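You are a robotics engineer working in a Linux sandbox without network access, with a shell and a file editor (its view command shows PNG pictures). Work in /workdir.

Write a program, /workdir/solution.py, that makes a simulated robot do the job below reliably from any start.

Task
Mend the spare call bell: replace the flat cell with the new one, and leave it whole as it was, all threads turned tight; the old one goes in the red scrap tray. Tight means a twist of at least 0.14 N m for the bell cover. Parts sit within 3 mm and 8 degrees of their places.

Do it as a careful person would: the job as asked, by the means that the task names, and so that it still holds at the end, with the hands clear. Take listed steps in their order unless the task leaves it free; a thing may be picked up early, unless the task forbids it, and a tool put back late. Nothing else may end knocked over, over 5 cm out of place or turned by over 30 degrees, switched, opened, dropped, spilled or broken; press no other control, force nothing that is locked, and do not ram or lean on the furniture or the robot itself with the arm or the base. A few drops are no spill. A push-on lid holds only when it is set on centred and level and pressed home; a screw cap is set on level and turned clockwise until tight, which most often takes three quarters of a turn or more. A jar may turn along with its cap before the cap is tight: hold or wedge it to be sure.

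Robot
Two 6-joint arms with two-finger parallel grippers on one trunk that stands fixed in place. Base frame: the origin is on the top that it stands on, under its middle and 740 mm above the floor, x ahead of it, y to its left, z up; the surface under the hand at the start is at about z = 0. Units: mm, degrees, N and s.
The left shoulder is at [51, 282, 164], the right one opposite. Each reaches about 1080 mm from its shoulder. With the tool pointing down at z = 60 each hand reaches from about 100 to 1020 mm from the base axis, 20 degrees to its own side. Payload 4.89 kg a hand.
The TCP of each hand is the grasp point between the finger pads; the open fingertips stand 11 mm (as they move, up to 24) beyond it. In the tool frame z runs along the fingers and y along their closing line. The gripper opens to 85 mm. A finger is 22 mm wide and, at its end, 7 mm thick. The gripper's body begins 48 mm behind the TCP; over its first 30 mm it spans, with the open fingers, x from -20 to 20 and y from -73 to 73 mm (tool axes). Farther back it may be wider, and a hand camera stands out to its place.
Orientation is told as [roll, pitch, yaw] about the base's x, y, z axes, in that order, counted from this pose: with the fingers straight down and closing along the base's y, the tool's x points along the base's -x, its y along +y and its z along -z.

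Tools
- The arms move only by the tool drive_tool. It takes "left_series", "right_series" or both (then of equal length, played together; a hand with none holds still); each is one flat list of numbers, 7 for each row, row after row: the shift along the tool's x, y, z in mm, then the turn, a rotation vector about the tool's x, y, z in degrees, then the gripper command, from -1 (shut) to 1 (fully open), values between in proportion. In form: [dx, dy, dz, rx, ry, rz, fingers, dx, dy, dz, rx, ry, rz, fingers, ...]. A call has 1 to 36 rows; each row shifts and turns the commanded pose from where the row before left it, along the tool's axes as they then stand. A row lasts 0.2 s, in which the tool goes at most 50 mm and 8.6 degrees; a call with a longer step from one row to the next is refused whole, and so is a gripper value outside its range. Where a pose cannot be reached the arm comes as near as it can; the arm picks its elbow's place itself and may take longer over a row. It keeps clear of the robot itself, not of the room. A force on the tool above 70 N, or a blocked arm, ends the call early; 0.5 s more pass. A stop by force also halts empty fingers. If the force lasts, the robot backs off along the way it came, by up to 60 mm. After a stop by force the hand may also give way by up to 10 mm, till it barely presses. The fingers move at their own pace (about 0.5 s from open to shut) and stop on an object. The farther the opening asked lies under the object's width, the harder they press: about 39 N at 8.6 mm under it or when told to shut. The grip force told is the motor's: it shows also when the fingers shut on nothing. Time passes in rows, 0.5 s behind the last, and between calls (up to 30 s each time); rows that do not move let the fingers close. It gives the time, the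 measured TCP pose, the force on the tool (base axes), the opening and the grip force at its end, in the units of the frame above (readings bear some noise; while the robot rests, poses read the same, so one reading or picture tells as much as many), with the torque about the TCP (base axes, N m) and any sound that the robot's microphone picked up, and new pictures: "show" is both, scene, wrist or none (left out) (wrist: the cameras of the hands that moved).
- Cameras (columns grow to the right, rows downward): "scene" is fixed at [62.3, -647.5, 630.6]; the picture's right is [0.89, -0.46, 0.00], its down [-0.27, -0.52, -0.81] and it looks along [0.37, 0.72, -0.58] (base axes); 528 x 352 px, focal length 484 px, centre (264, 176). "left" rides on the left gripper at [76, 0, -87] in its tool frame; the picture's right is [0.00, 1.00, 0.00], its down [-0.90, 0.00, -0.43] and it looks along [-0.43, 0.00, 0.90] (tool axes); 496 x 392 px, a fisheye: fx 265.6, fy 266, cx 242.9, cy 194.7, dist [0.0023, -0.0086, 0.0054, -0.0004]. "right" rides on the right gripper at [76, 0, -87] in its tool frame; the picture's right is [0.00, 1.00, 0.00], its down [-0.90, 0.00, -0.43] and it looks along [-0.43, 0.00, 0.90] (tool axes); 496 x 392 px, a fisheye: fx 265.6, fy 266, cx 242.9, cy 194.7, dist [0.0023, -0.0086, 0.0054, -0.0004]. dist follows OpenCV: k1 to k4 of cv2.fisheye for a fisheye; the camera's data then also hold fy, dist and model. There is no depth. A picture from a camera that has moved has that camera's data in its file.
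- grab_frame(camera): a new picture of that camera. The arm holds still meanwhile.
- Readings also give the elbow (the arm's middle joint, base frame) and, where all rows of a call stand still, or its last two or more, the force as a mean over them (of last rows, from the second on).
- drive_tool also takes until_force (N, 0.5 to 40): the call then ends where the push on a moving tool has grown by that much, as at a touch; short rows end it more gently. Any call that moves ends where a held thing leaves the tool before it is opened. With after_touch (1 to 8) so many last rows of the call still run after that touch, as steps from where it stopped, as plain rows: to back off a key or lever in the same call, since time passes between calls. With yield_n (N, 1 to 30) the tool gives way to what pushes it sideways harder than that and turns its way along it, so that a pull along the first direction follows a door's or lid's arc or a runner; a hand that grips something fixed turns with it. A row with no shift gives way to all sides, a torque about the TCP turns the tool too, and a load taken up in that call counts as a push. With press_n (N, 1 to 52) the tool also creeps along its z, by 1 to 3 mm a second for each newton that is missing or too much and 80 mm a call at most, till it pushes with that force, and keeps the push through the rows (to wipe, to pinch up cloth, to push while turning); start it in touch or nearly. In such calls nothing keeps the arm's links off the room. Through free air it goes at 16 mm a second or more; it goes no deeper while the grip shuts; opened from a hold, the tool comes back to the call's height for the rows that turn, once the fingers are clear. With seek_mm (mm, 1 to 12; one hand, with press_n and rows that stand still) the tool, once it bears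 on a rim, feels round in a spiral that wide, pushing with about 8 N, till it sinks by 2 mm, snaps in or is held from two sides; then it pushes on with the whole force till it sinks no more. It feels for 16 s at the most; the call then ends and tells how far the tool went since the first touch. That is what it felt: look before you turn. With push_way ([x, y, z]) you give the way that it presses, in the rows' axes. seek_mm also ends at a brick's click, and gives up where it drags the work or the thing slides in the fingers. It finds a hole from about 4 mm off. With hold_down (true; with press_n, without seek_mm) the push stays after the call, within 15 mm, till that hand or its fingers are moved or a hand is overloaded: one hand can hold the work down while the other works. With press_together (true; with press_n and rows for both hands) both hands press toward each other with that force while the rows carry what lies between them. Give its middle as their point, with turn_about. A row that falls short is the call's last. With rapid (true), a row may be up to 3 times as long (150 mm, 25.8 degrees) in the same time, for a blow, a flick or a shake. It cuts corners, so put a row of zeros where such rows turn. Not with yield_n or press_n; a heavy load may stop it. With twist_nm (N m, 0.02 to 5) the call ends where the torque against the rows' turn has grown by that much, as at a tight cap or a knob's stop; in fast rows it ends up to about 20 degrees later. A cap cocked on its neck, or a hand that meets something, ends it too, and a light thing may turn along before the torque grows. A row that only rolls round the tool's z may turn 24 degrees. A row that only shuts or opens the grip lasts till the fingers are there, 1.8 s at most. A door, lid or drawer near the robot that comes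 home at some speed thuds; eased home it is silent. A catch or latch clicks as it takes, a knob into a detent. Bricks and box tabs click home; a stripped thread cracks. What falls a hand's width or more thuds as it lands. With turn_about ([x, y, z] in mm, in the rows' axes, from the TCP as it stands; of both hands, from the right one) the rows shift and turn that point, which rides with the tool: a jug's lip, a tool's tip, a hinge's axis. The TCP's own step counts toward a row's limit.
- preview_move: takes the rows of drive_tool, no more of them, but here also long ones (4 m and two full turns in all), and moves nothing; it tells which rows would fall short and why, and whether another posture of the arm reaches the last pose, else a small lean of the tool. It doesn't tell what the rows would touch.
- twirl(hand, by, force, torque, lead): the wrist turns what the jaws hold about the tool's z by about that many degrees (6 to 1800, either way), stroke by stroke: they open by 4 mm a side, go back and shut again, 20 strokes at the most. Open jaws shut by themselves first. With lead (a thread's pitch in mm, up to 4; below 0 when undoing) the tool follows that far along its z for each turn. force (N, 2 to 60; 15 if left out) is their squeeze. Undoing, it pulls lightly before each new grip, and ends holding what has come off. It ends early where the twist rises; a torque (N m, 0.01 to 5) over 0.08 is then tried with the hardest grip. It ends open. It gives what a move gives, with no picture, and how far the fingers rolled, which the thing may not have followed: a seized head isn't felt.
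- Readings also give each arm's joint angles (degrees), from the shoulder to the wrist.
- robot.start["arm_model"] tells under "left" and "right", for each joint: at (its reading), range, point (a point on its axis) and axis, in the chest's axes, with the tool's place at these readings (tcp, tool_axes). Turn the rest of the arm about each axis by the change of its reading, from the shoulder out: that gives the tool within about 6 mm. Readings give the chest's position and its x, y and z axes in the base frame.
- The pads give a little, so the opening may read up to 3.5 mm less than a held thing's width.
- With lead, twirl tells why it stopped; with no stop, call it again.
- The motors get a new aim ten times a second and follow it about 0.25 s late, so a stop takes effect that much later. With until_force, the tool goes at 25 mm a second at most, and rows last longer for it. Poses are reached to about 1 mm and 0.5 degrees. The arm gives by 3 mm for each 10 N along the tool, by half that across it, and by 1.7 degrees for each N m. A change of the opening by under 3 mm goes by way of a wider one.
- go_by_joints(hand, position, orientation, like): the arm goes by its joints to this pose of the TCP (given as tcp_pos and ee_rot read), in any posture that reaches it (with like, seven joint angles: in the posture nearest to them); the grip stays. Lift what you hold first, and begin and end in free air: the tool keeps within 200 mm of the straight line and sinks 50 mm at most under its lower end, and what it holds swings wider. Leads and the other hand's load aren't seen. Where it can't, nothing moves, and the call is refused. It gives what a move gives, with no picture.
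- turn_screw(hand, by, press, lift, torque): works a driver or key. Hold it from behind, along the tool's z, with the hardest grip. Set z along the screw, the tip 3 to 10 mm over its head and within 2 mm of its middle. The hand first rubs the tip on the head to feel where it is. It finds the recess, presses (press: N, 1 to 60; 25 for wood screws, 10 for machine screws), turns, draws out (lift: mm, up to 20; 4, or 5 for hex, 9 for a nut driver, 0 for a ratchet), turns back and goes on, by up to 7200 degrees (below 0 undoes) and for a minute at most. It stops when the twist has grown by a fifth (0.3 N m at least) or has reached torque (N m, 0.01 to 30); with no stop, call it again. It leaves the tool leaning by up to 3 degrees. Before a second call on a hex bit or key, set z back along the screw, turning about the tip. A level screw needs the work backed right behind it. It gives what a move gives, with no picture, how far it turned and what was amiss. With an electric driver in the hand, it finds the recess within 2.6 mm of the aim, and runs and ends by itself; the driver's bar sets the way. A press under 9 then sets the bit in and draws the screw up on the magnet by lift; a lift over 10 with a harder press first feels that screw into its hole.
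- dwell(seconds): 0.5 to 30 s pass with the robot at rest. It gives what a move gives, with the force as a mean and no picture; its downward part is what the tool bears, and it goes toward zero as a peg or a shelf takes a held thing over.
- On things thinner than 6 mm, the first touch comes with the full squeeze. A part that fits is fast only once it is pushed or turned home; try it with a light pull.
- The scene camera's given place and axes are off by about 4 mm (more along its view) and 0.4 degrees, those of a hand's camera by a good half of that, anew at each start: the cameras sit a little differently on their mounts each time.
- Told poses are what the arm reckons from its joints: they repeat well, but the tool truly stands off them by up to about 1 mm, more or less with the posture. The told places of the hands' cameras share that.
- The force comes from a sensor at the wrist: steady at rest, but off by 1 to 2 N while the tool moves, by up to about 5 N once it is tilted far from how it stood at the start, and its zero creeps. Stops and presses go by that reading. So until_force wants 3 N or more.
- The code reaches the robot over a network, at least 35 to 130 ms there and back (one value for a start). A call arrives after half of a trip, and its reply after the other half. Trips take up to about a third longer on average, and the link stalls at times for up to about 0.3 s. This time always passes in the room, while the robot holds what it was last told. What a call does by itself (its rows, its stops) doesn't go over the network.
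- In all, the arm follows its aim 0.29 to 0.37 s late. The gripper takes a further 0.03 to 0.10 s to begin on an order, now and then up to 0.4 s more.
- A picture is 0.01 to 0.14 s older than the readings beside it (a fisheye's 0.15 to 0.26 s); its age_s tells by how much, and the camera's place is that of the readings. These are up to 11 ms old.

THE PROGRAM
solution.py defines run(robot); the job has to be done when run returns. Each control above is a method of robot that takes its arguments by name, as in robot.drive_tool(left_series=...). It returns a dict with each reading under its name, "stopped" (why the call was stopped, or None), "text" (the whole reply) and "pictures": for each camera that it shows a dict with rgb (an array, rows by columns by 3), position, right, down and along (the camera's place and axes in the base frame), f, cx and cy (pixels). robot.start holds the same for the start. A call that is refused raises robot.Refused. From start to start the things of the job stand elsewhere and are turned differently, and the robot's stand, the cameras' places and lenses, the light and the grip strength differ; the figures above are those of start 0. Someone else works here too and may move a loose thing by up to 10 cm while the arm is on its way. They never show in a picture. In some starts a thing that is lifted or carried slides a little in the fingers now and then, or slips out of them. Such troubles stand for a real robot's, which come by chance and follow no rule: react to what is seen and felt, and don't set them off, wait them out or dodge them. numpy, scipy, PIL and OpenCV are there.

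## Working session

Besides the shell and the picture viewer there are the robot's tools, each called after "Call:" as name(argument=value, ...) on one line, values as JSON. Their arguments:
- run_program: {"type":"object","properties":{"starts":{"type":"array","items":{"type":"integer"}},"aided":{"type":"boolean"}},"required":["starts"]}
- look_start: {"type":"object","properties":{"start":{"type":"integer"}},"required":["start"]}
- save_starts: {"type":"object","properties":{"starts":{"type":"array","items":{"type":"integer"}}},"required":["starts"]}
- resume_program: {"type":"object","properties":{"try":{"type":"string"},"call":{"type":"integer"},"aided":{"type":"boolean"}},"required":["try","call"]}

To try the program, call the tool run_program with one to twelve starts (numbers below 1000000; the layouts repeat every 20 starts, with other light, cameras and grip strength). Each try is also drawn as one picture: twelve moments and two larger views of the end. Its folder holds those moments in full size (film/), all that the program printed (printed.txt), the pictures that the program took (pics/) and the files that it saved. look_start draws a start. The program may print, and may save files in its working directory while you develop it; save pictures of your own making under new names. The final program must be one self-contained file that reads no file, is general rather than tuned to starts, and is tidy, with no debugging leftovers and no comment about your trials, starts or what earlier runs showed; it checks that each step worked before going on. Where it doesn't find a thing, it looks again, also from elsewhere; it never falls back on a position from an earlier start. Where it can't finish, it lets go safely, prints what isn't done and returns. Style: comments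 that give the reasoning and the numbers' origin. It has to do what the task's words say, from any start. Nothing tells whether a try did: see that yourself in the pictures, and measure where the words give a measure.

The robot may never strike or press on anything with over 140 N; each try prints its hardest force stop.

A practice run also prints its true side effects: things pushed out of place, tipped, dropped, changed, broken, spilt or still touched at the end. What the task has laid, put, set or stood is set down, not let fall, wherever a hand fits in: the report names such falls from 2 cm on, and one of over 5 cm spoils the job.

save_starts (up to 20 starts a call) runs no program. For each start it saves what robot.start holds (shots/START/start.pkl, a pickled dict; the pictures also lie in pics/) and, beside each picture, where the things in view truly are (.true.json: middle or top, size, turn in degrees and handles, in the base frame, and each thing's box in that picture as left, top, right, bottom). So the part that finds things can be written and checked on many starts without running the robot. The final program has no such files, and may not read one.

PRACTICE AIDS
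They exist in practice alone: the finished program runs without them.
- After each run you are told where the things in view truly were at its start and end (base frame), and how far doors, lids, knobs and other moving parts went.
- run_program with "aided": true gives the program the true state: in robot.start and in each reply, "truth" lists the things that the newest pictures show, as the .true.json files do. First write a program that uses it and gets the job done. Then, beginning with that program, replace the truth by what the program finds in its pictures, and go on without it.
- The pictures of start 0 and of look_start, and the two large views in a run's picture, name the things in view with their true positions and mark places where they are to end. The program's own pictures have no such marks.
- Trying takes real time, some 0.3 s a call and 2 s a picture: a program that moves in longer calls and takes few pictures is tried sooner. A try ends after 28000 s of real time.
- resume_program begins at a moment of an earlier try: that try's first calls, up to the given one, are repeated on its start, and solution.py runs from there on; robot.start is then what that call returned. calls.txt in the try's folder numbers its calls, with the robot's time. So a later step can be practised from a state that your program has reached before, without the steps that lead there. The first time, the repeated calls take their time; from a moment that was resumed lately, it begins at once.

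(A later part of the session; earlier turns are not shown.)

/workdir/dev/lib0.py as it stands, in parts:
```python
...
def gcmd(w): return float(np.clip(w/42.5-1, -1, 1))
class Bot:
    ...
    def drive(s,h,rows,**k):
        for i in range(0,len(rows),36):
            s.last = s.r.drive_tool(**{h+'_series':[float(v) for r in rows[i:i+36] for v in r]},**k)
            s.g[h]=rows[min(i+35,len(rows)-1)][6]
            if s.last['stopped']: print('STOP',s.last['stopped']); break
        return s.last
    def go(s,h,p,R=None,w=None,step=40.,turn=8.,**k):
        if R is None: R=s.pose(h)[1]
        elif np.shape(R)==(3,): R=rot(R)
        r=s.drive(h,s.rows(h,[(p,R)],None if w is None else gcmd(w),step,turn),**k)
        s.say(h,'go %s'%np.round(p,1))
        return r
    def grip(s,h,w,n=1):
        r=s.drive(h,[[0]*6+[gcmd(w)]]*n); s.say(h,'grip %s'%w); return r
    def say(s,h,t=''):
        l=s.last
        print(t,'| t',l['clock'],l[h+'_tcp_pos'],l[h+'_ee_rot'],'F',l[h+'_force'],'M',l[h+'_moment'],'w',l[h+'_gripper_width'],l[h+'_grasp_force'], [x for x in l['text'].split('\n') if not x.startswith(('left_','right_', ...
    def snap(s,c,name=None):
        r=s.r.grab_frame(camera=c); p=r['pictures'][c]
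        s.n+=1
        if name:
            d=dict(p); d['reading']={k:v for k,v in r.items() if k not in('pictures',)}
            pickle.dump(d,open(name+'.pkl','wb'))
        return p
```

```bash
cd /workdir && ls -R runs/002_start0 | head -80; cat runs/002_start0/calls.txt | cut -c1-200| head; head -8 runs/002_start0/printed.txt
cat > dev/mont.py <<'EOF'
import sys,pickle,cv2,numpy as np
# mont.py out scale cols files...
out=sys.argv[1]; sc=float(sys.argv[2]); cols=int(sys.argv[3]); ims=[]
for f in sys.argv[4:]:
    if f.endswith('.pkl'): im=pickle.load(open(f,'rb'))['rgb'][...,::-1]
    else: im=cv2.imread(f)
    im=(255*(im/255.)**0.7).astype(np.uint8)
    im=cv2.resize(im,None,fx=sc,fy=sc,interpolation=cv2.INTER_CUBIC)
    cv2.putText(im,'/'.join(f.split('/')[-2:]),(3,14),0,0.5,(0,255,255),1)
    ims.append(im)
H=max(i.shape[0] for i in ims); W=max(i.shape[1] for i in ims)
rows=-(-len(ims)//cols); M=np.zeros((rows*H,cols*W,3),np.uint8)
for k,i in enumerate(ims): M[k//cols*H:k//cols*H+i.shape[0],k%cols*W:k%cols*W+i.shape[1]]=i
cv2.imwrite(out,M)
EOF
F=$(dirname $(find runs/002_start0 -name a1.pkl)); python3 dev/mont.py m1.png 1.5 2 $F/a?.pkl; python3 dev/mont.py m2.png 1.4 3 $F/l?.pkl
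```

```text
runs/002_start0:
a1.pkl
a2.pkl
a3.pkl
a4.pkl
a5.pkl
a6.pkl
calls.txt
film
film.png
l0.pkl
l1.pkl
l2.pkl
l3.pkl
l4.pkl
l5.pkl
l6.pkl
pics
printed.txt
solution.py

runs/002_start0/film:
00_0s.png
01_0s.png
02_5s.png
03_5s.png
04_10s.png
05_10s.png
06_16s.png
07_16s.png
08_22s.png
09_22s.png
10_25s.png
11_25s.png

runs/002_start0/pics:
000_left.json
000_left.png
000_right.json
000_right.png
000_scene.json
000_scene.png
003_right.json
003_right.png
005_right.json
005_right.png
008_right.json
008_right.png
010_right.json
010_right.png
013_right.json
013_right.png
015_right.json
015_right.png
018_right.json
018_right.png
021_right.json
021_right.png
023_right.json
023_right.png
025_right.json
025_right.png
027_right.json
027_right.png
030_right.json
030_right.png
032_right.json
032_right.png
1 2.0 s drive_tool
2 3.7 s drive_tool
3 3.7 s grab_frame
4 5.0 s drive_tool
5 5.0 s grab_frame
6 6.5 s drive_tool
7 6.5 s grab_frame
8 8.6 s drive_tool
9 8.7 s grab_frame
10 10.5 s drive_tool
go [ 300 -135  334] | t 2.0 [299.7, -135.3, 333.9] [0.0, -0.2, 0.0] F [0.2, -0.2, -0.5] M [0.02, 0.06, 0.02] w 85.1 0.1 ["right joints allow a turn about the tool's z of: [140.0, -200.0]"]
go [300   0 200] | t 3.7 [299.6, 0.7, 199.8] [-0.2, 0.1, 0.0] F [-0.6, 0.3, -0.3] M [-0.05, -0.1, 0.02] w 85.1 0.0 ["right joints allow a turn about the tool's z of: [130.0, -220.0]"]
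go [280   0  90] | t 5.0 [280.1, 0.0, 90.8] [0.0, 0.0, 0.0] F [-0.4, 0.1, 0.0] M [0.01, -0.06, 0.01] w 85.1 0.0 ["right joints allow a turn about the tool's z of: [130.0, -220.0]"]
go [270   0  90] | t 6.5 [269.9, 0.5, 89.9] [0.3, 25.0, 0.2] F [0.4, 0.3, 0.8] M [-0.1, 0.01, 0.02] w 85.1 0.0 ["right joints allow a turn about the tool's z of: [140.0, -210.0]"]
go [255   0  90] | t 8.6 [255.8, 0.2, 90.1] [-0.1, 0.2, 44.9] F [0.7, -0.4, -0.7] M [0.06, 0.12, 0.0] w 85.1 0.0 ["right joints allow a turn about the tool's z of: [170.0, -170.0]"]
go [ 270 -160   60] | t 10.5 [269.7, -160.4, 58.8] [0.2, 0.0, 0.0] F [0.2, 0.6, -0.1] M [-0.11, 0.02, 0.02] w 85.1 0.1 ["right joints allow a turn about the tool's z of: [140.0, -200.0]"]
go [ 310 -100   40] | t 11.6 [310.0, -100.1, 40.4] [-0.1, 0.1, 0.0] F [0.0, 0.2, -0.1] M [-0.03, 0.0, -0.01] w 85.1 0.1 ["right joints allow a turn about the tool's z of: [140.0, -200.0]"]
go [ 300 -100  200] | t 13.1 [299.8, -100.3, 199.8] [0.3, -0.1, 0.0] F [-0.3, 0.3, -0.6] M [-0.03, -0.08, -0.01] w 85.1 0.2 ["right joints allow a turn about the tool's z of: [140.0, -200.0]"]
```

View /workdir/m1.png

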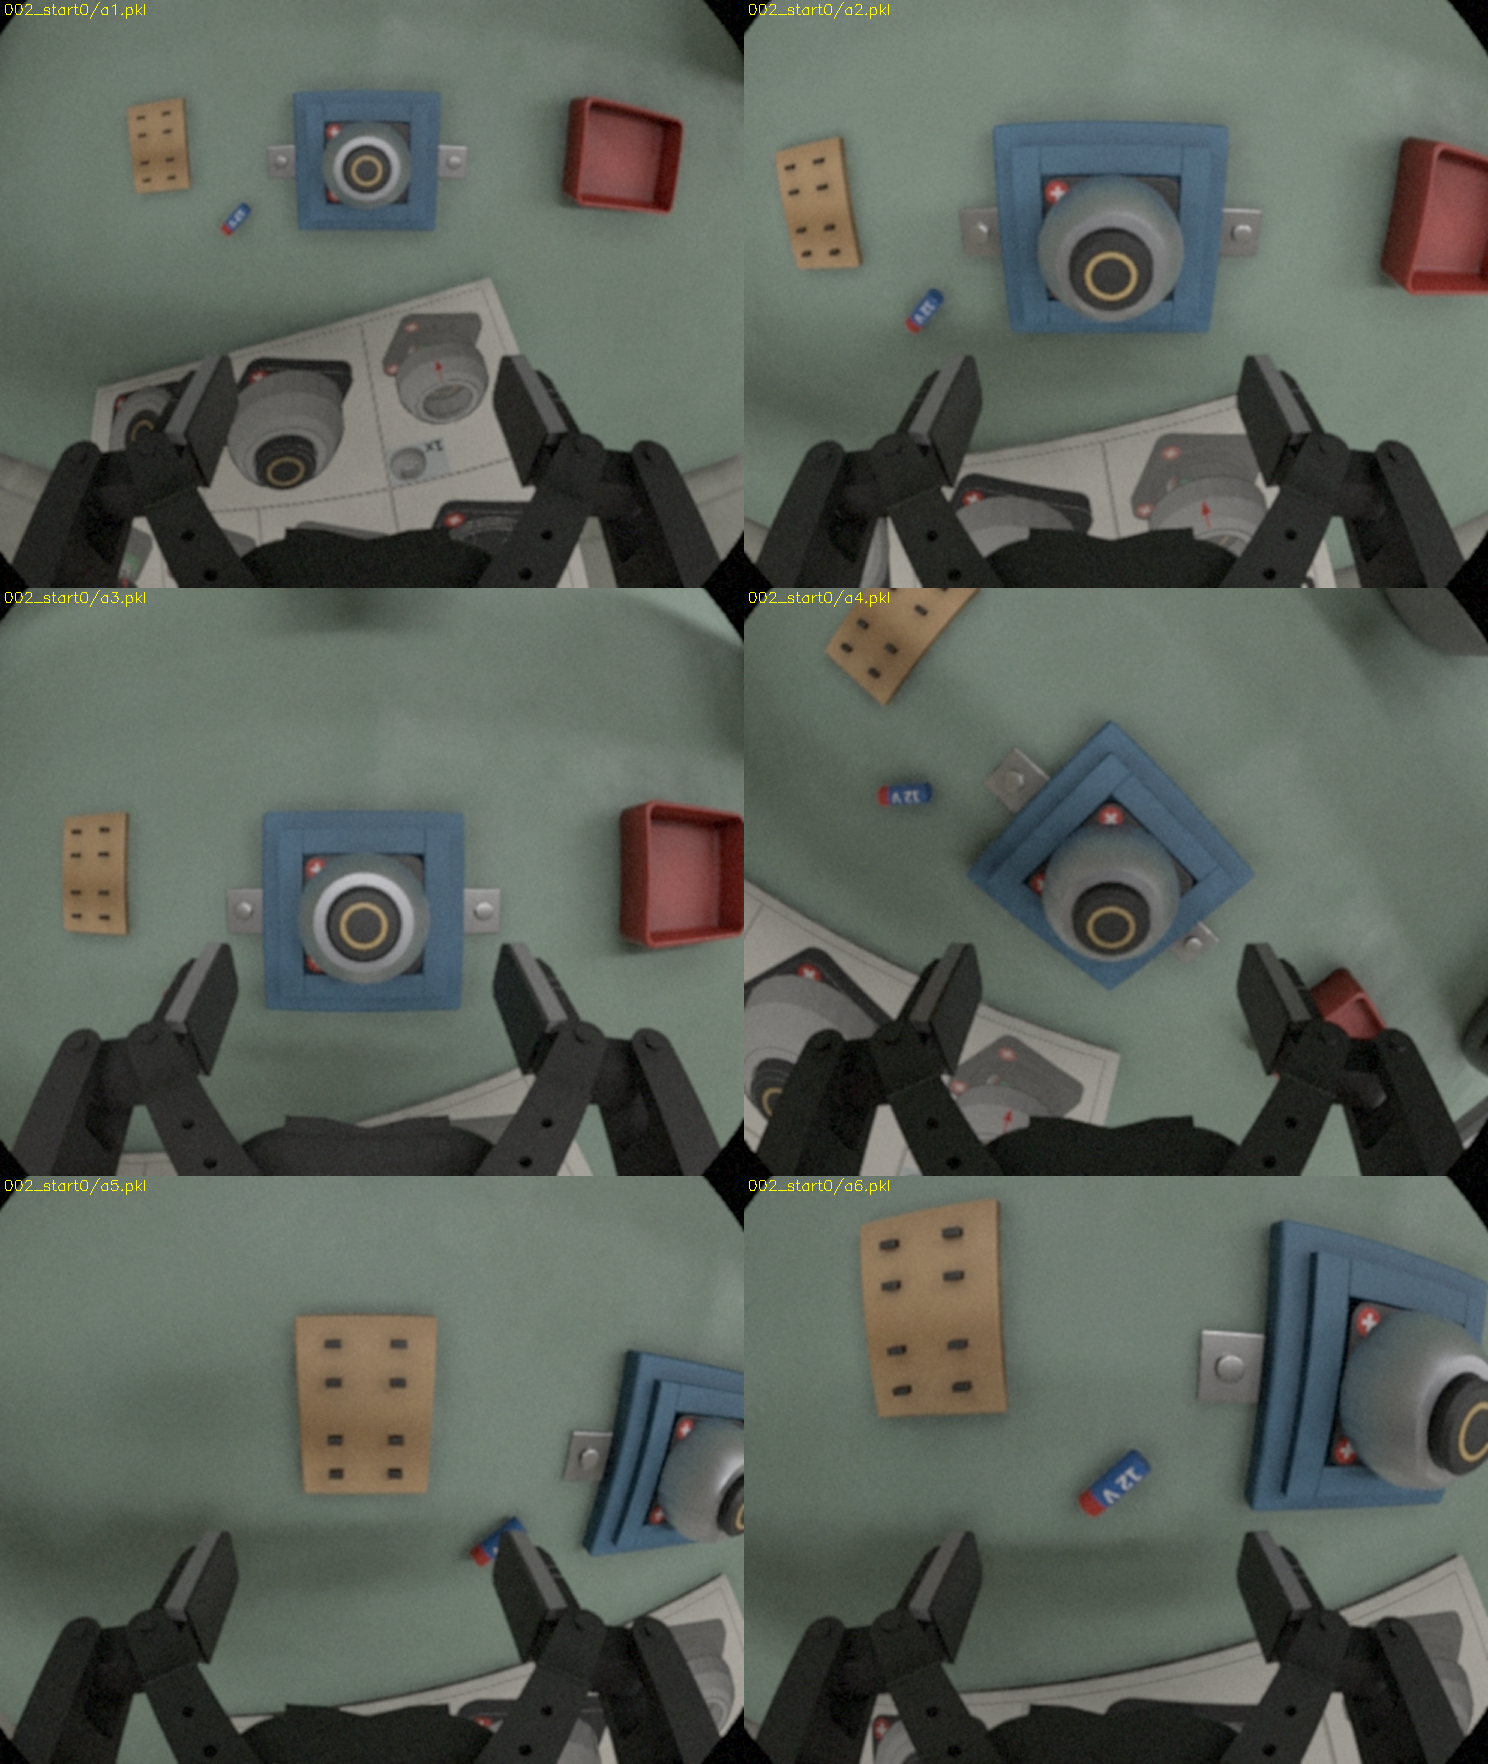

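View /workdir/m2.png

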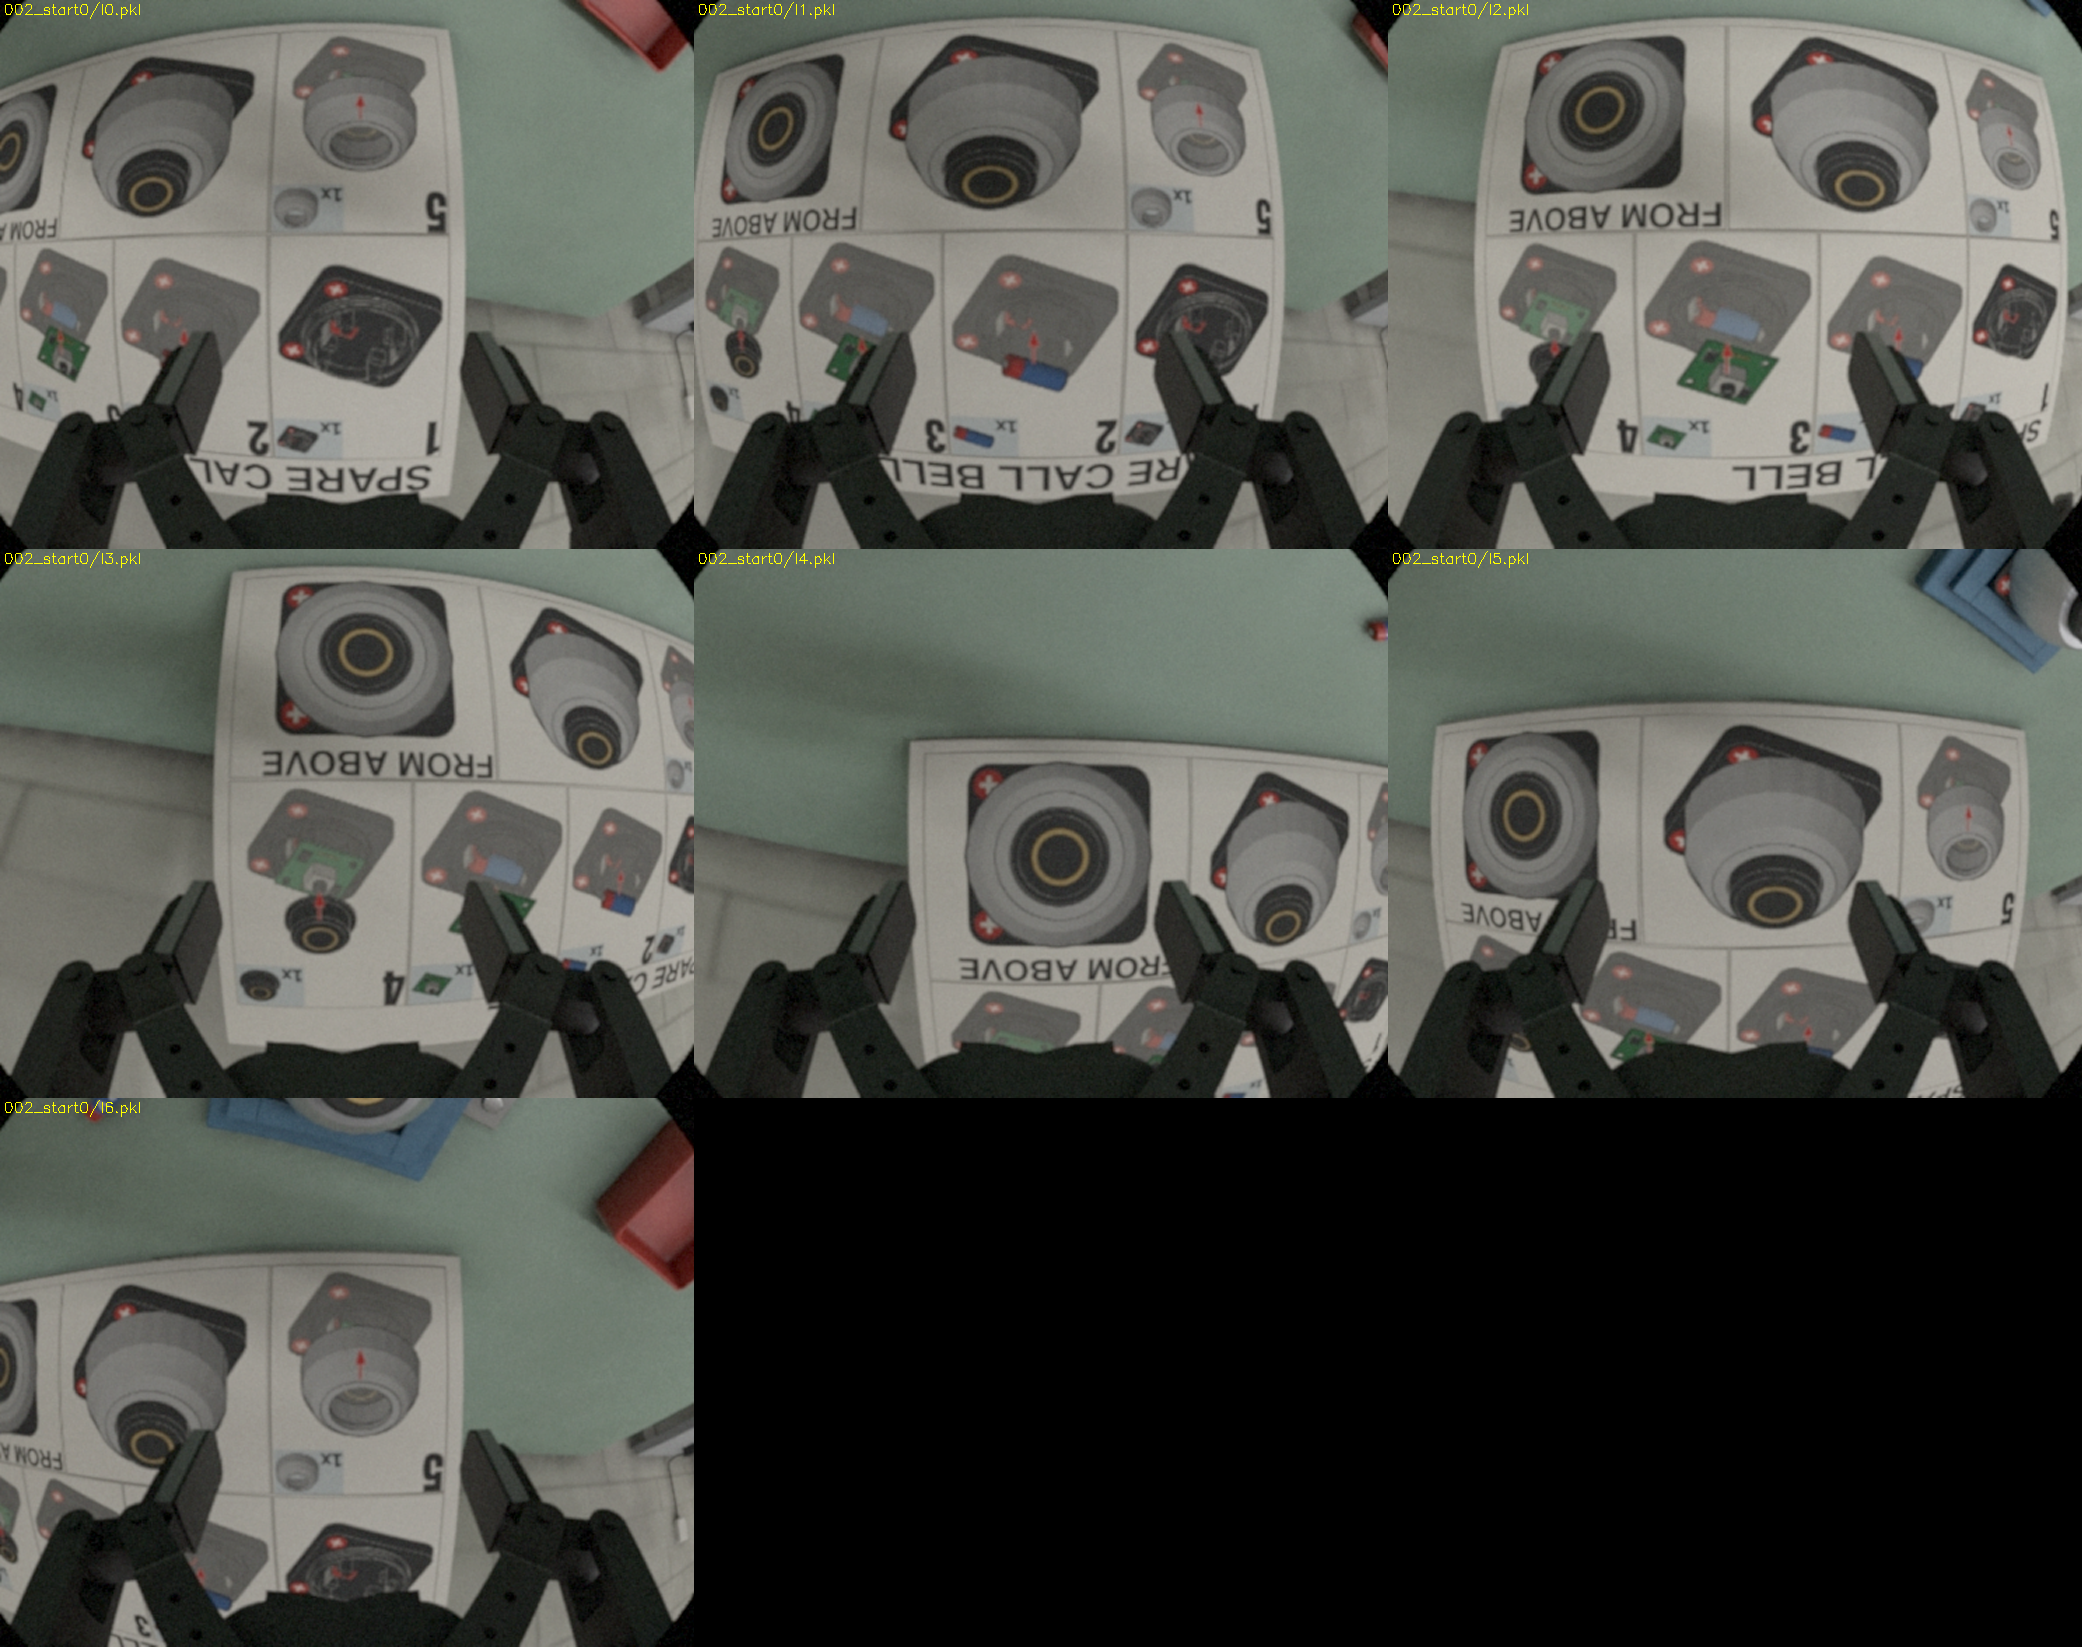

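```bash
cd /workdir && python3 -c "
import pickle,cv2,numpy as np
F='runs/002_start0/'
def c(n,x0,y0,x1,y1):
    im=pickle.load(open(F+n+'.pkl','rb'))['rgb'][y0:y1,x0:x1,::-1]
    im=(255*np.clip(im/170.,0,1)**0.7).astype(np.uint8)
    return cv2.resize(im[::-1,::-1],(700,700),interpolation=cv2.INTER_CUBIC)
a=np.hstack([c('l0',190,170,325,305),c('l1',175,165,310,300)])
b=np.hstack([c('l2',175,160,310,295),c('l3',160,160,295,295)])
cv2.imwrite('m1.png',np.vstack([a,b]))
"
```

```text
(no output)
```

View /workdir/m1.png

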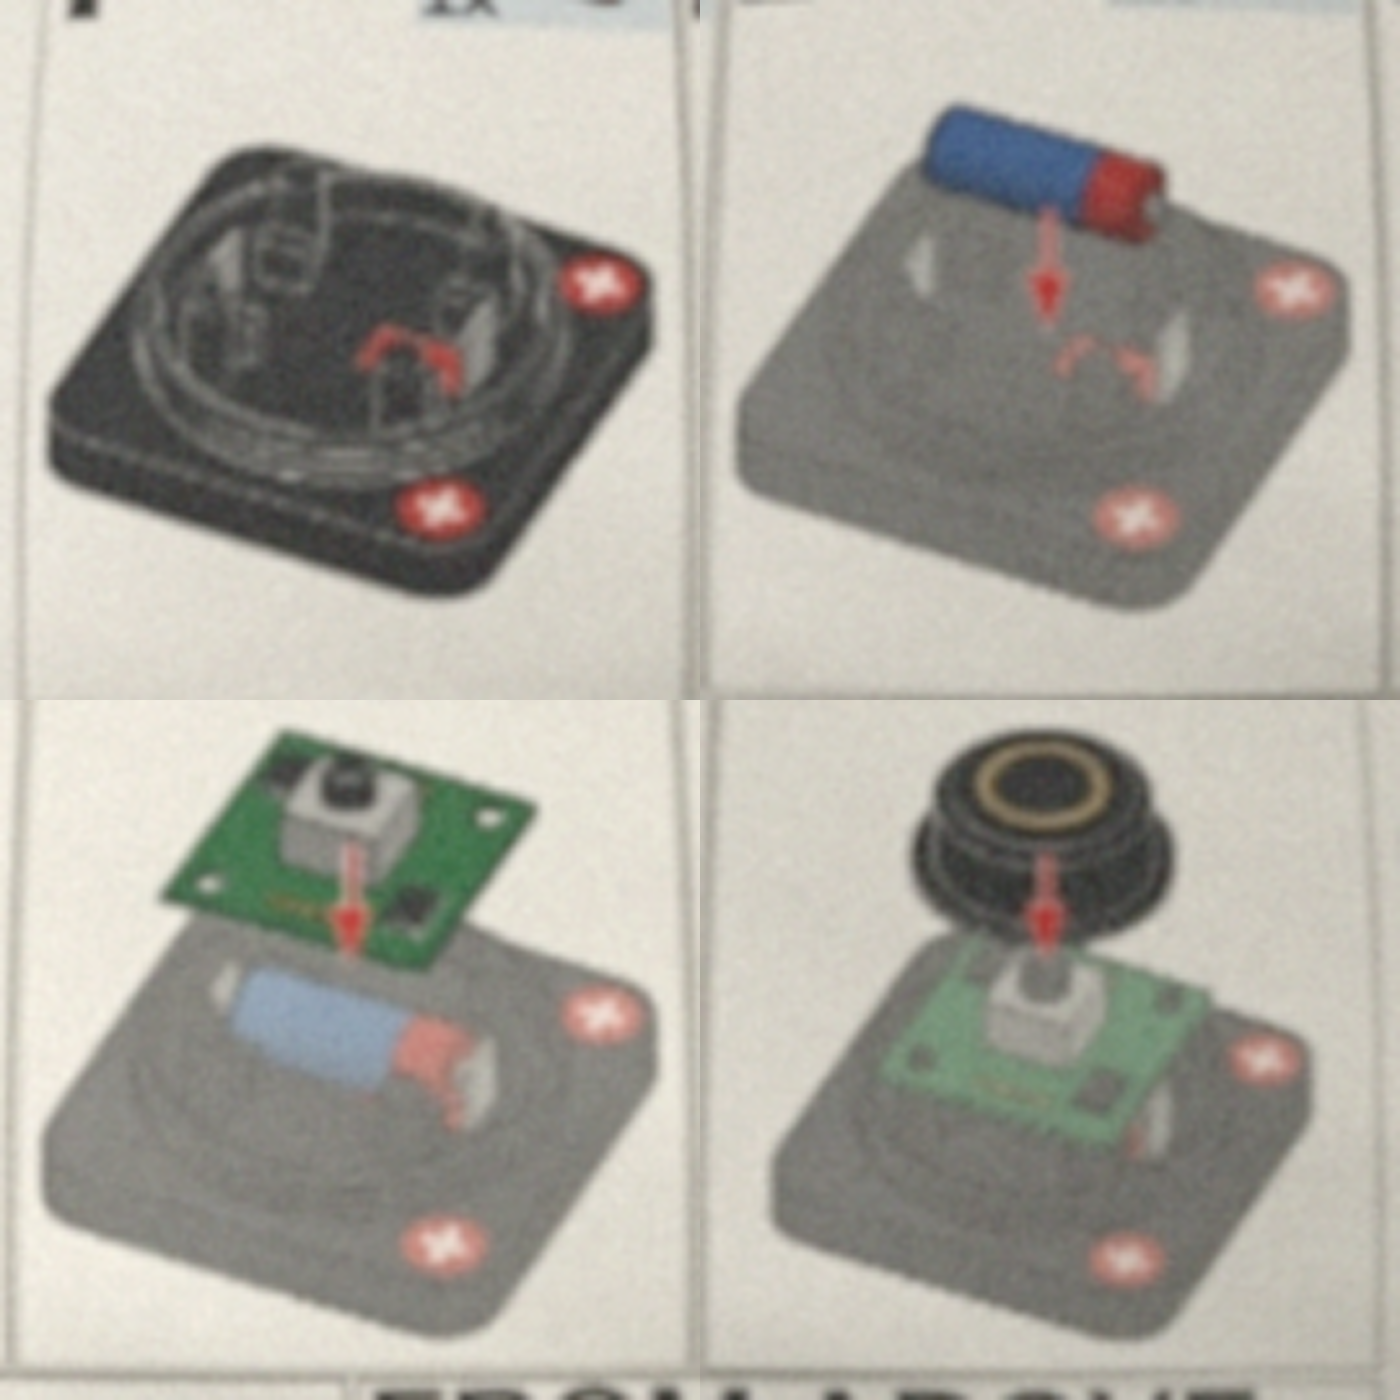

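```bash
cd /workdir && cat > dev/e1.py <<'EOF'
def run(robot):
    b=Bot(robot)
    h='right'
    b.go(h,[300,-235,334],[0,0,0])
    b.go(h,[330,-230,60],[0,0,0])
    for i in range(3):
        b.drive(h,[[0]*6+[1]]); b.say(h,'zero')
    for i in range(4):
        b.go(h,[330,-230,60],[0,0,0])
    for i in range(4):
        b.drive(h,[[0.3,0,0,0,0,0,1]]); b.say(h,'x.3')
    for i in range(3):
        b.drive(h,[[0,0,0,0,0,0.3,1]]); b.say(h,'rz.3')
    for w in [85,65,57,45,35,28,20,12,0]:
        b.go(h,[330,-230,32],[0,0,0],w=w)
        b.grip(h,w)
        b.snap(h,'w%d'%w)
        b.go(h,[330,-230,5],[0,0,0],step=2,until_force=4)
        b.drive(h,[[0]*6+[gcmd(w)]]*2); b.say(h,'rest')
    b.go(h,[330,-230,60],[0,0,0],w=85)
    b.go(h,[280,0,110],[0,0,0])
    r=robot.grab_frame(camera=h)
    print(r['truth'])
    print(r['text'])
EOF
cat dev/lib0.py dev/e1.py > solution.py
```

```text
(no output)
```

Call:
run_program(starts=[0], aided=true)

```text
start 0: the program ran to its end; ended at 66 s after 64 calls; force stops 0; side effects: none; picture: runs/003_start0/film.png
truly, at the start (base frame, mm): bell key middle [255.0, 0.0, 49.0], turned -90.0 degrees; new cell middle [297.0, -100.0, 5.0], turned -45.0 degrees; bell cover middle [255.0, 0.0, 34.0], turned -90.0 degrees; red scrap tray top [235.0, 200.0, 4.0], turned -90.0 degrees; bell leaflet middle [502.0, -70.0, 133.0], turned -71.0 degrees; scrap tray middle [235.0, 200.0, 15.0], turned -90.0 degrees
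truly, at the end (base frame, mm): bell key middle [255.0, 0.0, 49.0], turned -90.0 degrees; new cell middle [297.0, -100.0, 5.0], turned -45.0 degrees; bell cover middle [255.0, 0.0, 34.0], turned -90.0 degrees; red scrap tray top [235.0, 200.0, 4.0], turned -90.0 degrees; bell foot middle [255.0, 0.0, 24.0], turned -90.0 degrees; cell rest middle [235.0, -160.0, 5.0], turned -90.0 degrees; bell leaflet middle [502.0, -70.0, 133.0], turned -71.0 degrees; scrap tray middle [235.0, 200.0, 15.0], turned -90.0 degrees
, -180.0]"]
go [ 330 -230   32] | t 58.9 [330.3, -229.4, 32.2] [-0.1, -0.2, 0.0] F [-0.1, -0.5, -0.6] M [0.06, -0.02, 0.0] w 0.0 28.9 ["right joints allow a turn about the tool's z of: [160.0, -180.0]"]
grip 0 | t 59.7 [330.2, -229.5, 31.9] [-0.1, -0.1, 0.0] F [-0.1, 0.0, -0.6] M [-0.01, 0.01, 0.01] w 0.0 28.4 ["right joints allow a turn about the tool's z of: [160.0, -180.0]"]
STOP stopped in row 7 (right hand): the force on the tool changed by as much as was asked; the commanded pose now lies on the row's line, as far along as the tool got
go [ 330 -230    5] | t 61.7 [330.6, -229.3, 24.1] [-0.1, 0.1, 0.0] F [0.2, 0.9, 0.9] M [-0.08, -0.05, -0.02] w 0.0 28.8 ["right joints allow a turn about the tool's z of: [160.0, -180.0]", "stopped in row 7 (right hand): the force on the tool changed by as much as was asked; the commanded pose now lies on the row's line, as far along as the tool got"]
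rest | t 62.7 [330.6, -229.4, 24.1] [-0.1, 0.1, 0.0] F [-0.2, 0.6, 0.3] M [-0.06, -0.09, -0.01] w 0.0 28.7 ["right joints allow a turn about the tool's z of: [160.0, -180.0]"]
go [ 330 -230   60] | t 64.2 [329.7, -230.7, 60.3] [0.0, -0.1, 0.1] F [0.1, 0.3, -0.1] M [-0.06, 0.03, 0.0] w 85.1 0.1 ["right joints allow a turn about the tool's z of: [160.0, -180.0]"]
go [280   0 110] | t 66.2 [279.7, 0.8, 110.8] [0.1, -0.1, 0.0] F [0.1, 0.0, -0.4] M [0.01, 0.0, -0.01] w 85.1 0.0 ["right joints allow a turn about the tool's z of: [130.0, -220.0]"]
[{'name': 'bell key', 'centre': [255.0, 0.0, 49.0], 'size': [35.0, 33.0, 14.0], 'yaw': -90.0, 'tilt': 0, 'foot_top_z': [42.0, 56.0]}, {'name': 'new cell', 'centre': [297.0, -100.0, 5.0], 'size': [28.0, 10.0, 10.0], 'yaw': -45.0, 'tilt': 0, 'foot_top_z': [0.0, 10.0]}, {'name': 'bell cover', 'centre': [255.0, 0.0, 34.0], 'size': [57.0, 57.0, 28.0], 'yaw': -90.0, 'tilt': 0, 'foot_top_z': [20.0, 48.0]}, {'name': 'red scrap tray', 'top': [235.0, 200.0, 4.0], 'size': [88.0, 68.0], 'yaw': -90.0}, {'name': 'bell foot', 'centre': [255.0, 0.0, 24.0], 'size': [56.0, 56.0, 24.0], 'yaw': -90.0, 'tilt': 0, 'foot_top_z': [12.0, 36.0]}, {'name': 'cell rest', 'centre': [235.0, -160.0, 5.0], 'size': [50.0, 70.0, 10.0], 'yaw': -90.0, 'tilt': 0, 'foot_top_z': [0.0, 10.0]}, {'name': 'bell leaflet', 'centre': [502.0, -70.0, 133.0], 'size': [420.0, 193.0, 265.0], 'yaw': -71.0, 'tilt': 0, 'foot_top_z': [0.0, 265.0]}, {'name': 'scrap tray', 'centre': [235.0, 200.0, 15.0], 'size': [100.0, 80.0, 30.0], 'yaw': -90.0, 'tilt': 0, 'foot_top_z': [0.0, 30.0]}]
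taken
```

```bash
cd /workdir && cat $(ls -d runs/* | tail -1)/printed.txt | sed 's/"right joints allow[^"]*"//'
```

```text
go [ 300 -235  334] | t 2.0 [299.5, -235.0, 333.7] [0.1, -0.2, 0.0] F [0.3, 0.2, -0.5] M [-0.04, 0.06, 0.01] w 85.1 0.1 []
go [ 330 -230   60] | t 4.3 [329.0, -230.3, 60.5] [-0.1, 0.3, 0.0] F [0.2, 0.0, -0.4] M [-0.02, 0.02, 0.0] w 85.1 0.0 []
zero | t 5.1 [329.2, -230.2, 60.5] [-0.1, 0.3, 0.0] F [0.4, -0.1, -0.1] M [-0.01, 0.05, 0.01] w 85.1 0.1 []
zero | t 6.0 [329.2, -230.2, 60.5] [-0.1, 0.3, 0.0] F [-0.2, 0.0, -0.5] M [-0.01, -0.02, 0.01] w 85.1 0.0 []
zero | t 6.8 [329.2, -230.2, 60.5] [-0.1, 0.3, 0.0] F [0.1, 0.4, -0.2] M [-0.06, 0.0, 0.01] w 85.1 0.1 []
go [ 330 -230   60] | t 7.6 [330.5, -229.7, 59.6] [-0.1, 0.3, 0.0] F [-0.5, 0.2, 0.2] M [-0.07, -0.09, 0.0] w 85.1 0.0 []
go [ 330 -230   60] | t 8.5 [330.0, -230.4, 60.8] [0.2, -0.4, 0.0] F [0.1, 0.0, -0.7] M [0.0, 0.0, 0.0] w 85.1 0.2 []
go [ 330 -230   60] | t 9.3 [329.8, -230.8, 59.4] [-0.1, 0.3, 0.0] F [0.0, -0.3, 0.0] M [0.04, 0.0, 0.02] w 85.1 0.1 []
go [ 330 -230   60] | t 10.2 [330.3, -229.7, 60.5] [0.1, -0.4, 0.0] F [-0.2, -0.1, -0.5] M [0.01, -0.03, 0.02] w 85.1 0.0 []
x.3 | t 11.0 [330.1, -229.7, 60.4] [0.1, -0.4, 0.0] F [0.1, -0.1, -0.4] M [0.01, 0.01, 0.01] w 85.1 0.0 []
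x.3 | t 11.8 [329.6, -229.5, 60.2] [0.1, -0.4, 0.0] F [0.7, 0.3, -0.2] M [-0.05, 0.11, -0.02] w 85.1 0.1 []
x.3 | t 12.7 [329.6, -229.6, 60.2] [0.1, -0.4, 0.0] F [0.5, 0.2, -0.4] M [-0.03, 0.07, -0.02] w 85.1 0.1 []
x.3 | t 13.5 [329.6, -229.5, 60.2] [0.1, -0.4, 0.0] F [0.5, 0.4, -0.6] M [-0.04, 0.07, -0.01] w 85.1 0.1 []
rz.3 | t 14.3 [329.6, -229.6, 60.2] [0.1, -0.4, 0.0] F [0.4, 0.4, -0.2] M [-0.05, 0.06, -0.01] w 85.1 0.0 []
rz.3 | t 15.2 [329.6, -229.5, 60.1] [0.1, -0.4, -0.5] F [0.4, 0.2, -0.1] M [-0.03, 0.05, -0.02] w 85.1 0.2 []
rz.3 | t 16.0 [329.6, -229.5, 60.1] [0.1, -0.4, -1.0] F [0.4, 0.2, -0.4] M [-0.06, 0.04, -0.01] w 85.1 0.1 []
go [ 330 -230   32] | t 16.9 [329.2, -230.0, 32.0] [-0.1, 0.3, 0.0] F [0.1, 0.7, -0.4] M [-0.12, 0.03, 0.02] w 85.1 0.1 []
grip 85 | t 17.7 [329.1, -230.0, 32.2] [-0.1, 0.3, 0.0] F [0.1, 0.2, -0.5] M [-0.05, 0.02, 0.03] w 85.1 0.1 []
STOP stopped in row 13 (right hand): the force on the tool changed by as much as was asked; the commanded pose now lies on the row's line, as far along as the tool got
go [ 330 -230    5] | t 21.0 [330.1, -229.8, 11.1] [0.0, -0.3, 0.0] F [0.1, 0.6, 0.5] M [-0.08, -0.02, 0.01] w 85.1 0.3 [, "stopped in row 13 (right hand): the force on the tool changed by as much as was asked; the commanded pose now lies on the row's line, as far along as the tool got"]
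rest | t 22.0 [330.0, -229.8, 11.1] [0.1, -0.4, 0.0] F [0.1, 0.2, 0.0] M [-0.02, -0.01, 0.02] w 85.1 0.1 []
go [ 330 -230   32] | t 22.8 [329.9, -230.1, 31.7] [-0.1, 0.3, 0.0] F [-0.3, 0.2, -0.7] M [-0.07, -0.06, -0.01] w 65.3 0.1 []
grip 65 | t 23.7 [329.9, -230.0, 31.7] [-0.2, 0.3, 0.0] F [-0.3, 0.2, -0.4] M [-0.06, -0.05, -0.01] w 65.3 0.1 []
STOP stopped in row 9 (right hand): the force on the tool changed by as much as was asked; the commanded pose now lies on the row's line, as far along as the tool got
go [ 330 -230    5] | t 26.2 [330.6, -229.6, 17.8] [-0.1, 0.3, 0.0] F [-0.5, 0.4, 0.6] M [-0.06, -0.05, 0.03] w 65.3 0.3 [, "stopped in row 9 (right hand): the force on the tool changed by as much as was asked; the commanded pose now lies on the row's line, as far along as the tool got"]
rest | t 27.2 [330.6, -229.6, 17.8] [-0.1, 0.3, 0.0] F [-0.5, 0.4, 0.6] M [-0.05, -0.07, 0.03] w 65.3 0.3 []
go [ 330 -230   32] | t 28.1 [330.0, -229.9, 32.0] [0.1, -0.3, 0.0] F [0.0, -0.2, -1.1] M [0.02, 0.01, -0.01] w 57.3 0.0 []
grip 57 | t 28.9 [329.9, -229.8, 31.8] [0.1, -0.3, 0.0] F [0.0, -0.3, -0.7] M [0.04, 0.0, -0.01] w 57.3 0.0 []
STOP stopped in row 9 (right hand): the force on the tool changed by as much as was asked; the commanded pose now lies on the row's line, as far along as the tool got
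go [ 330 -230    5] | t 31.2 [329.7, -229.9, 19.8] [0.1, -0.3, 0.0] F [0.2, 0.2, 1.0] M [-0.02, -0.01, 0.04] w 57.3 0.1 [, "stopped in row 9 (right hand): the force on the tool changed by as much as was asked; the commanded pose now lies on the row's line, as far along as the tool got"]
rest | t 32.3 [329.6, -229.9, 19.9] [0.1, -0.3, 0.0] F [-0.4, 0.4, 0.8] M [-0.06, -0.07, 0.04] w 57.3 0.0 []
go [ 330 -230   32] | t 33.7 [330.6, -230.4, 32.1] [-0.1, 0.4, 0.0] F [0.3, -0.3, -0.5] M [0.04, 0.01, 0.0] w 45.1 0.1 []
grip 45 | t 34.6 [330.6, -230.3, 32.0] [-0.1, 0.4, 0.0] F [0.0, 0.0, -0.9] M [-0.01, -0.03, 0.0] w 45.1 0.0 []
STOP stopped in row 7 (right hand): the force on the tool changed by as much as was asked; the commanded pose now lies on the row's line, as far along as the tool got
go [ 330 -230    5] | t 36.7 [330.7, -230.2, 22.1] [-0.1, 0.4, 0.0] F [-0.2, -0.1, 0.4] M [0.02, 0.0, 0.02] w 45.1 0.1 [, "stopped in row 7 (right hand): the force on the tool changed by as much as was asked; the commanded pose now lies on the row's line, as far along as the tool got"]
rest | t 37.8 [330.7, -230.2, 22.1] [-0.1, 0.4, 0.0] F [-0.1, -0.1, -0.1] M [0.01, 0.01, 0.03] w 45.1 0.1 []
go [ 330 -230   32] | t 38.6 [329.2, -230.2, 31.6] [0.3, -0.4, 0.0] F [0.1, 0.0, -0.6] M [-0.01, 0.03, 0.0] w 35.2 0.1 []
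grip 35 | t 39.4 [329.2, -230.3, 31.6] [0.3, -0.4, 0.0] F [0.2, 0.5, -0.9] M [-0.07, 0.04, -0.01] w 35.2 0.0 []
STOP stopped in row 7 (right hand): the force on the tool changed by as much as was asked; the commanded pose now lies on the row's line, as far along as the tool got
go [ 330 -230    5] | t 41.4 [328.9, -230.1, 23.1] [0.2, -0.3, 0.0] F [0.8, -0.1, 0.4] M [0.02, 0.08, 0.02] w 35.2 0.0 [, "stopped in row 7 (right hand): the force on the tool changed by as much as was asked; the commanded pose now lies on the row's line, as far along as the tool got"]
rest | t 42.5 [328.8, -230.1, 23.1] [0.3, -0.4, 0.0] F [0.6, 0.0, 0.1] M [0.01, 0.05, 0.0] w 35.2 0.1 []
go [ 330 -230   32] | t 43.9 [330.2, -230.3, 32.5] [-0.4, 0.5, 0.0] F [0.3, 0.6, -0.4] M [-0.11, 0.05, 0.01] w 28.5 0.0 []
grip 28 | t 44.7 [330.3, -230.3, 32.5] [-0.4, 0.5, 0.0] F [0.3, -0.1, -0.2] M [0.0, 0.05, 0.0] w 28.5 0.0 []
STOP stopped in row 6 (right hand): the force on the tool changed by as much as was asked; the commanded pose now lies on the row's line, as far along as the tool got
go [ 330 -230    5] | t 46.6 [330.5, -230.3, 23.8] [-0.1, -0.1, 0.0] F [0.1, 0.7, 0.1] M [-0.09, 0.02, 0.03] w 28.5 0.1 [, "stopped in row 6 (right hand): the force on the tool changed by as much as was asked; the commanded pose now lies on the row's line, as far along as the tool got"]
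rest | t 47.6 [330.5, -230.3, 23.8] [-0.2, -0.1, 0.0] F [0.2, 0.7, -0.1] M [-0.11, 0.04, 0.03] w 28.5 0.1 []
go [ 330 -230   32] | t 49.0 [329.8, -229.6, 32.1] [0.1, 0.3, 0.0] F [0.2, 0.5, -0.4] M [-0.09, 0.03, 0.01] w 20.3 0.1 []
grip 20 | t 49.9 [329.8, -229.6, 32.1] [0.1, 0.3, 0.0] F [0.2, 0.7, -0.6] M [-0.12, 0.05, 0.01] w 20.3 0.0 []
STOP stopped in row 6 (right hand): the force on the tool changed by as much as was asked; the commanded pose now lies on the row's line, as far along as the tool got
go [ 330 -230    5] | t 51.8 [330.3, -229.6, 24.5] [0.1, 0.3, 0.0] F [-0.4, 0.2, 0.8] M [-0.04, -0.07, 0.02] w 20.3 0.0 [, "stopped in row 6 (right hand): the force on the tool changed by as much as was asked; the commanded pose now lies on the row's line, as far along as the tool got"]
rest | t 52.8 [330.2, -229.6, 24.5] [0.1, 0.3, 0.0] F [-0.7, 0.6, 0.5] M [-0.1, -0.1, 0.02] w 20.3 0.1 []
go [ 330 -230   32] | t 54.2 [329.9, -230.6, 31.3] [-0.2, -0.2, 0.0] F [0.2, 1.3, -0.5] M [-0.19, 0.01, 0.0] w 12.5 0.0 []
grip 12 | t 55.1 [329.9, -230.6, 31.3] [-0.2, -0.2, 0.0] F [0.2, 0.9, -0.8] M [-0.14, 0.02, 0.0] w 12.5 0.1 []
STOP stopped in row 6 (right hand): the force on the tool changed by as much as was asked; the commanded pose now lies on the row's line, as far along as the tool got
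go [ 330 -230    5] | t 57.0 [329.7, -230.4, 24.6] [-0.1, -0.1, 0.0] F [0.1, 0.5, 0.9] M [-0.06, -0.01, 0.05] w 12.5 0.5 [, "stopped in row 6 (right hand): the force on the tool changed by as much as was asked; the commanded pose now lies on the row's line, as far along as the tool got"]
rest | t 58.0 [329.6, -230.4, 24.6] [-0.1, -0.2, 0.0] F [-0.2, 0.6, 0.1] M [-0.08, -0.02, 0.05] w 12.5 0.1 []
go [ 330 -230   32] | t 58.9 [330.3, -229.4, 32.2] [-0.1, -0.2, 0.0] F [-0.1, -0.5, -0.6] M [0.06, -0.02, 0.0] w 0.0 28.9 []
grip 0 | t 59.7 [330.2, -229.5, 31.9] [-0.1, -0.1, 0.0] F [-0.1, 0.0, -0.6] M [-0.01, 0.01, 0.01] w 0.0 28.4 []
STOP stopped in row 7 (right hand): the force on the tool changed by as much as was asked; the commanded pose now lies on the row's line, as far along as the tool got
go [ 330 -230    5] | t 61.7 [330.6, -229.3, 24.1] [-0.1, 0.1, 0.0] F [0.2, 0.9, 0.9] M [-0.08, -0.05, -0.02] w 0.0 28.8 [, "stopped in row 7 (right hand): the force on the tool changed by as much as was asked; the commanded pose now lies on the row's line, as far along as the tool got"]
rest | t 62.7 [330.6, -229.4, 24.1] [-0.1, 0.1, 0.0] F [-0.2, 0.6, 0.3] M [-0.06, -0.09, -0.01] w 0.0 28.7 []
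go [ 330 -230   60] | t 64.2 [329.7, -230.7, 60.3] [0.0, -0.1, 0.1] F [0.1, 0.3, -0.1] M [-0.06, 0.03, 0.0] w 85.1 0.1 []
go [280   0 110] | t 66.2 [279.7, 0.8, 110.8] [0.1, -0.1, 0.0] F [0.1, 0.0, -0.4] M [0.01, 0.0, -0.01] w 85.1 0.0 []
[{'name': 'bell key', 'centre': [255.0, 0.0, 49.0], 'size': [35.0, 33.0, 14.0], 'yaw': -90.0, 'tilt': 0, 'foot_top_z': [42.0, 56.0]}, {'name': 'new cell', 'centre': [297.0, -100.0, 5.0], 'size': [28.0, 10.0, 10.0], 'yaw': -45.0, 'tilt': 0, 'foot_top_z': [0.0, 10.0]}, {'name': 'bell cover', 'centre': [255.0, 0.0, 34.0], 'size': [57.0, 57.0, 28.0], 'yaw': -90.0, 'tilt': 0, 'foot_top_z': [20.0, 48.0]}, {'name': 'red scrap tray', 'top': [235.0, 200.0, 4.0], 'size': [88.0, 68.0], 'yaw': -90.0}, {'name': 'bell foot', 'centre': [255.0, 0.0, 24.0], 'size': [56.0, 56.0, 24.0], 'yaw': -90.0, 'tilt': 0, 'foot_top_z': [12.0, 36.0]}, {'name': 'cell rest', 'centre': [235.0, -160.0, 5.0], 'size': [50.0, 70.0, 10.0], 'yaw': -90.0, 'tilt': 0, 'foot_top_z': [0.0, 10.0]}, {'name': 'bell leaflet', 'centre': [502.0, -70.0, 133.0], 'size': [420.0, 193.0, 265.0], 'yaw': -71.0, 'tilt': 0, 'foot_top_z': [0.0, 265.0]}, {'name': 'scrap tray', 'centre': [235.0, 200.0, 15.0], 'size': [100.0, 80.0, 30.0], 'yaw': -90.0, 'tilt': 0, 'foot_top_z': [0.0, 30.0]}]
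taken
```

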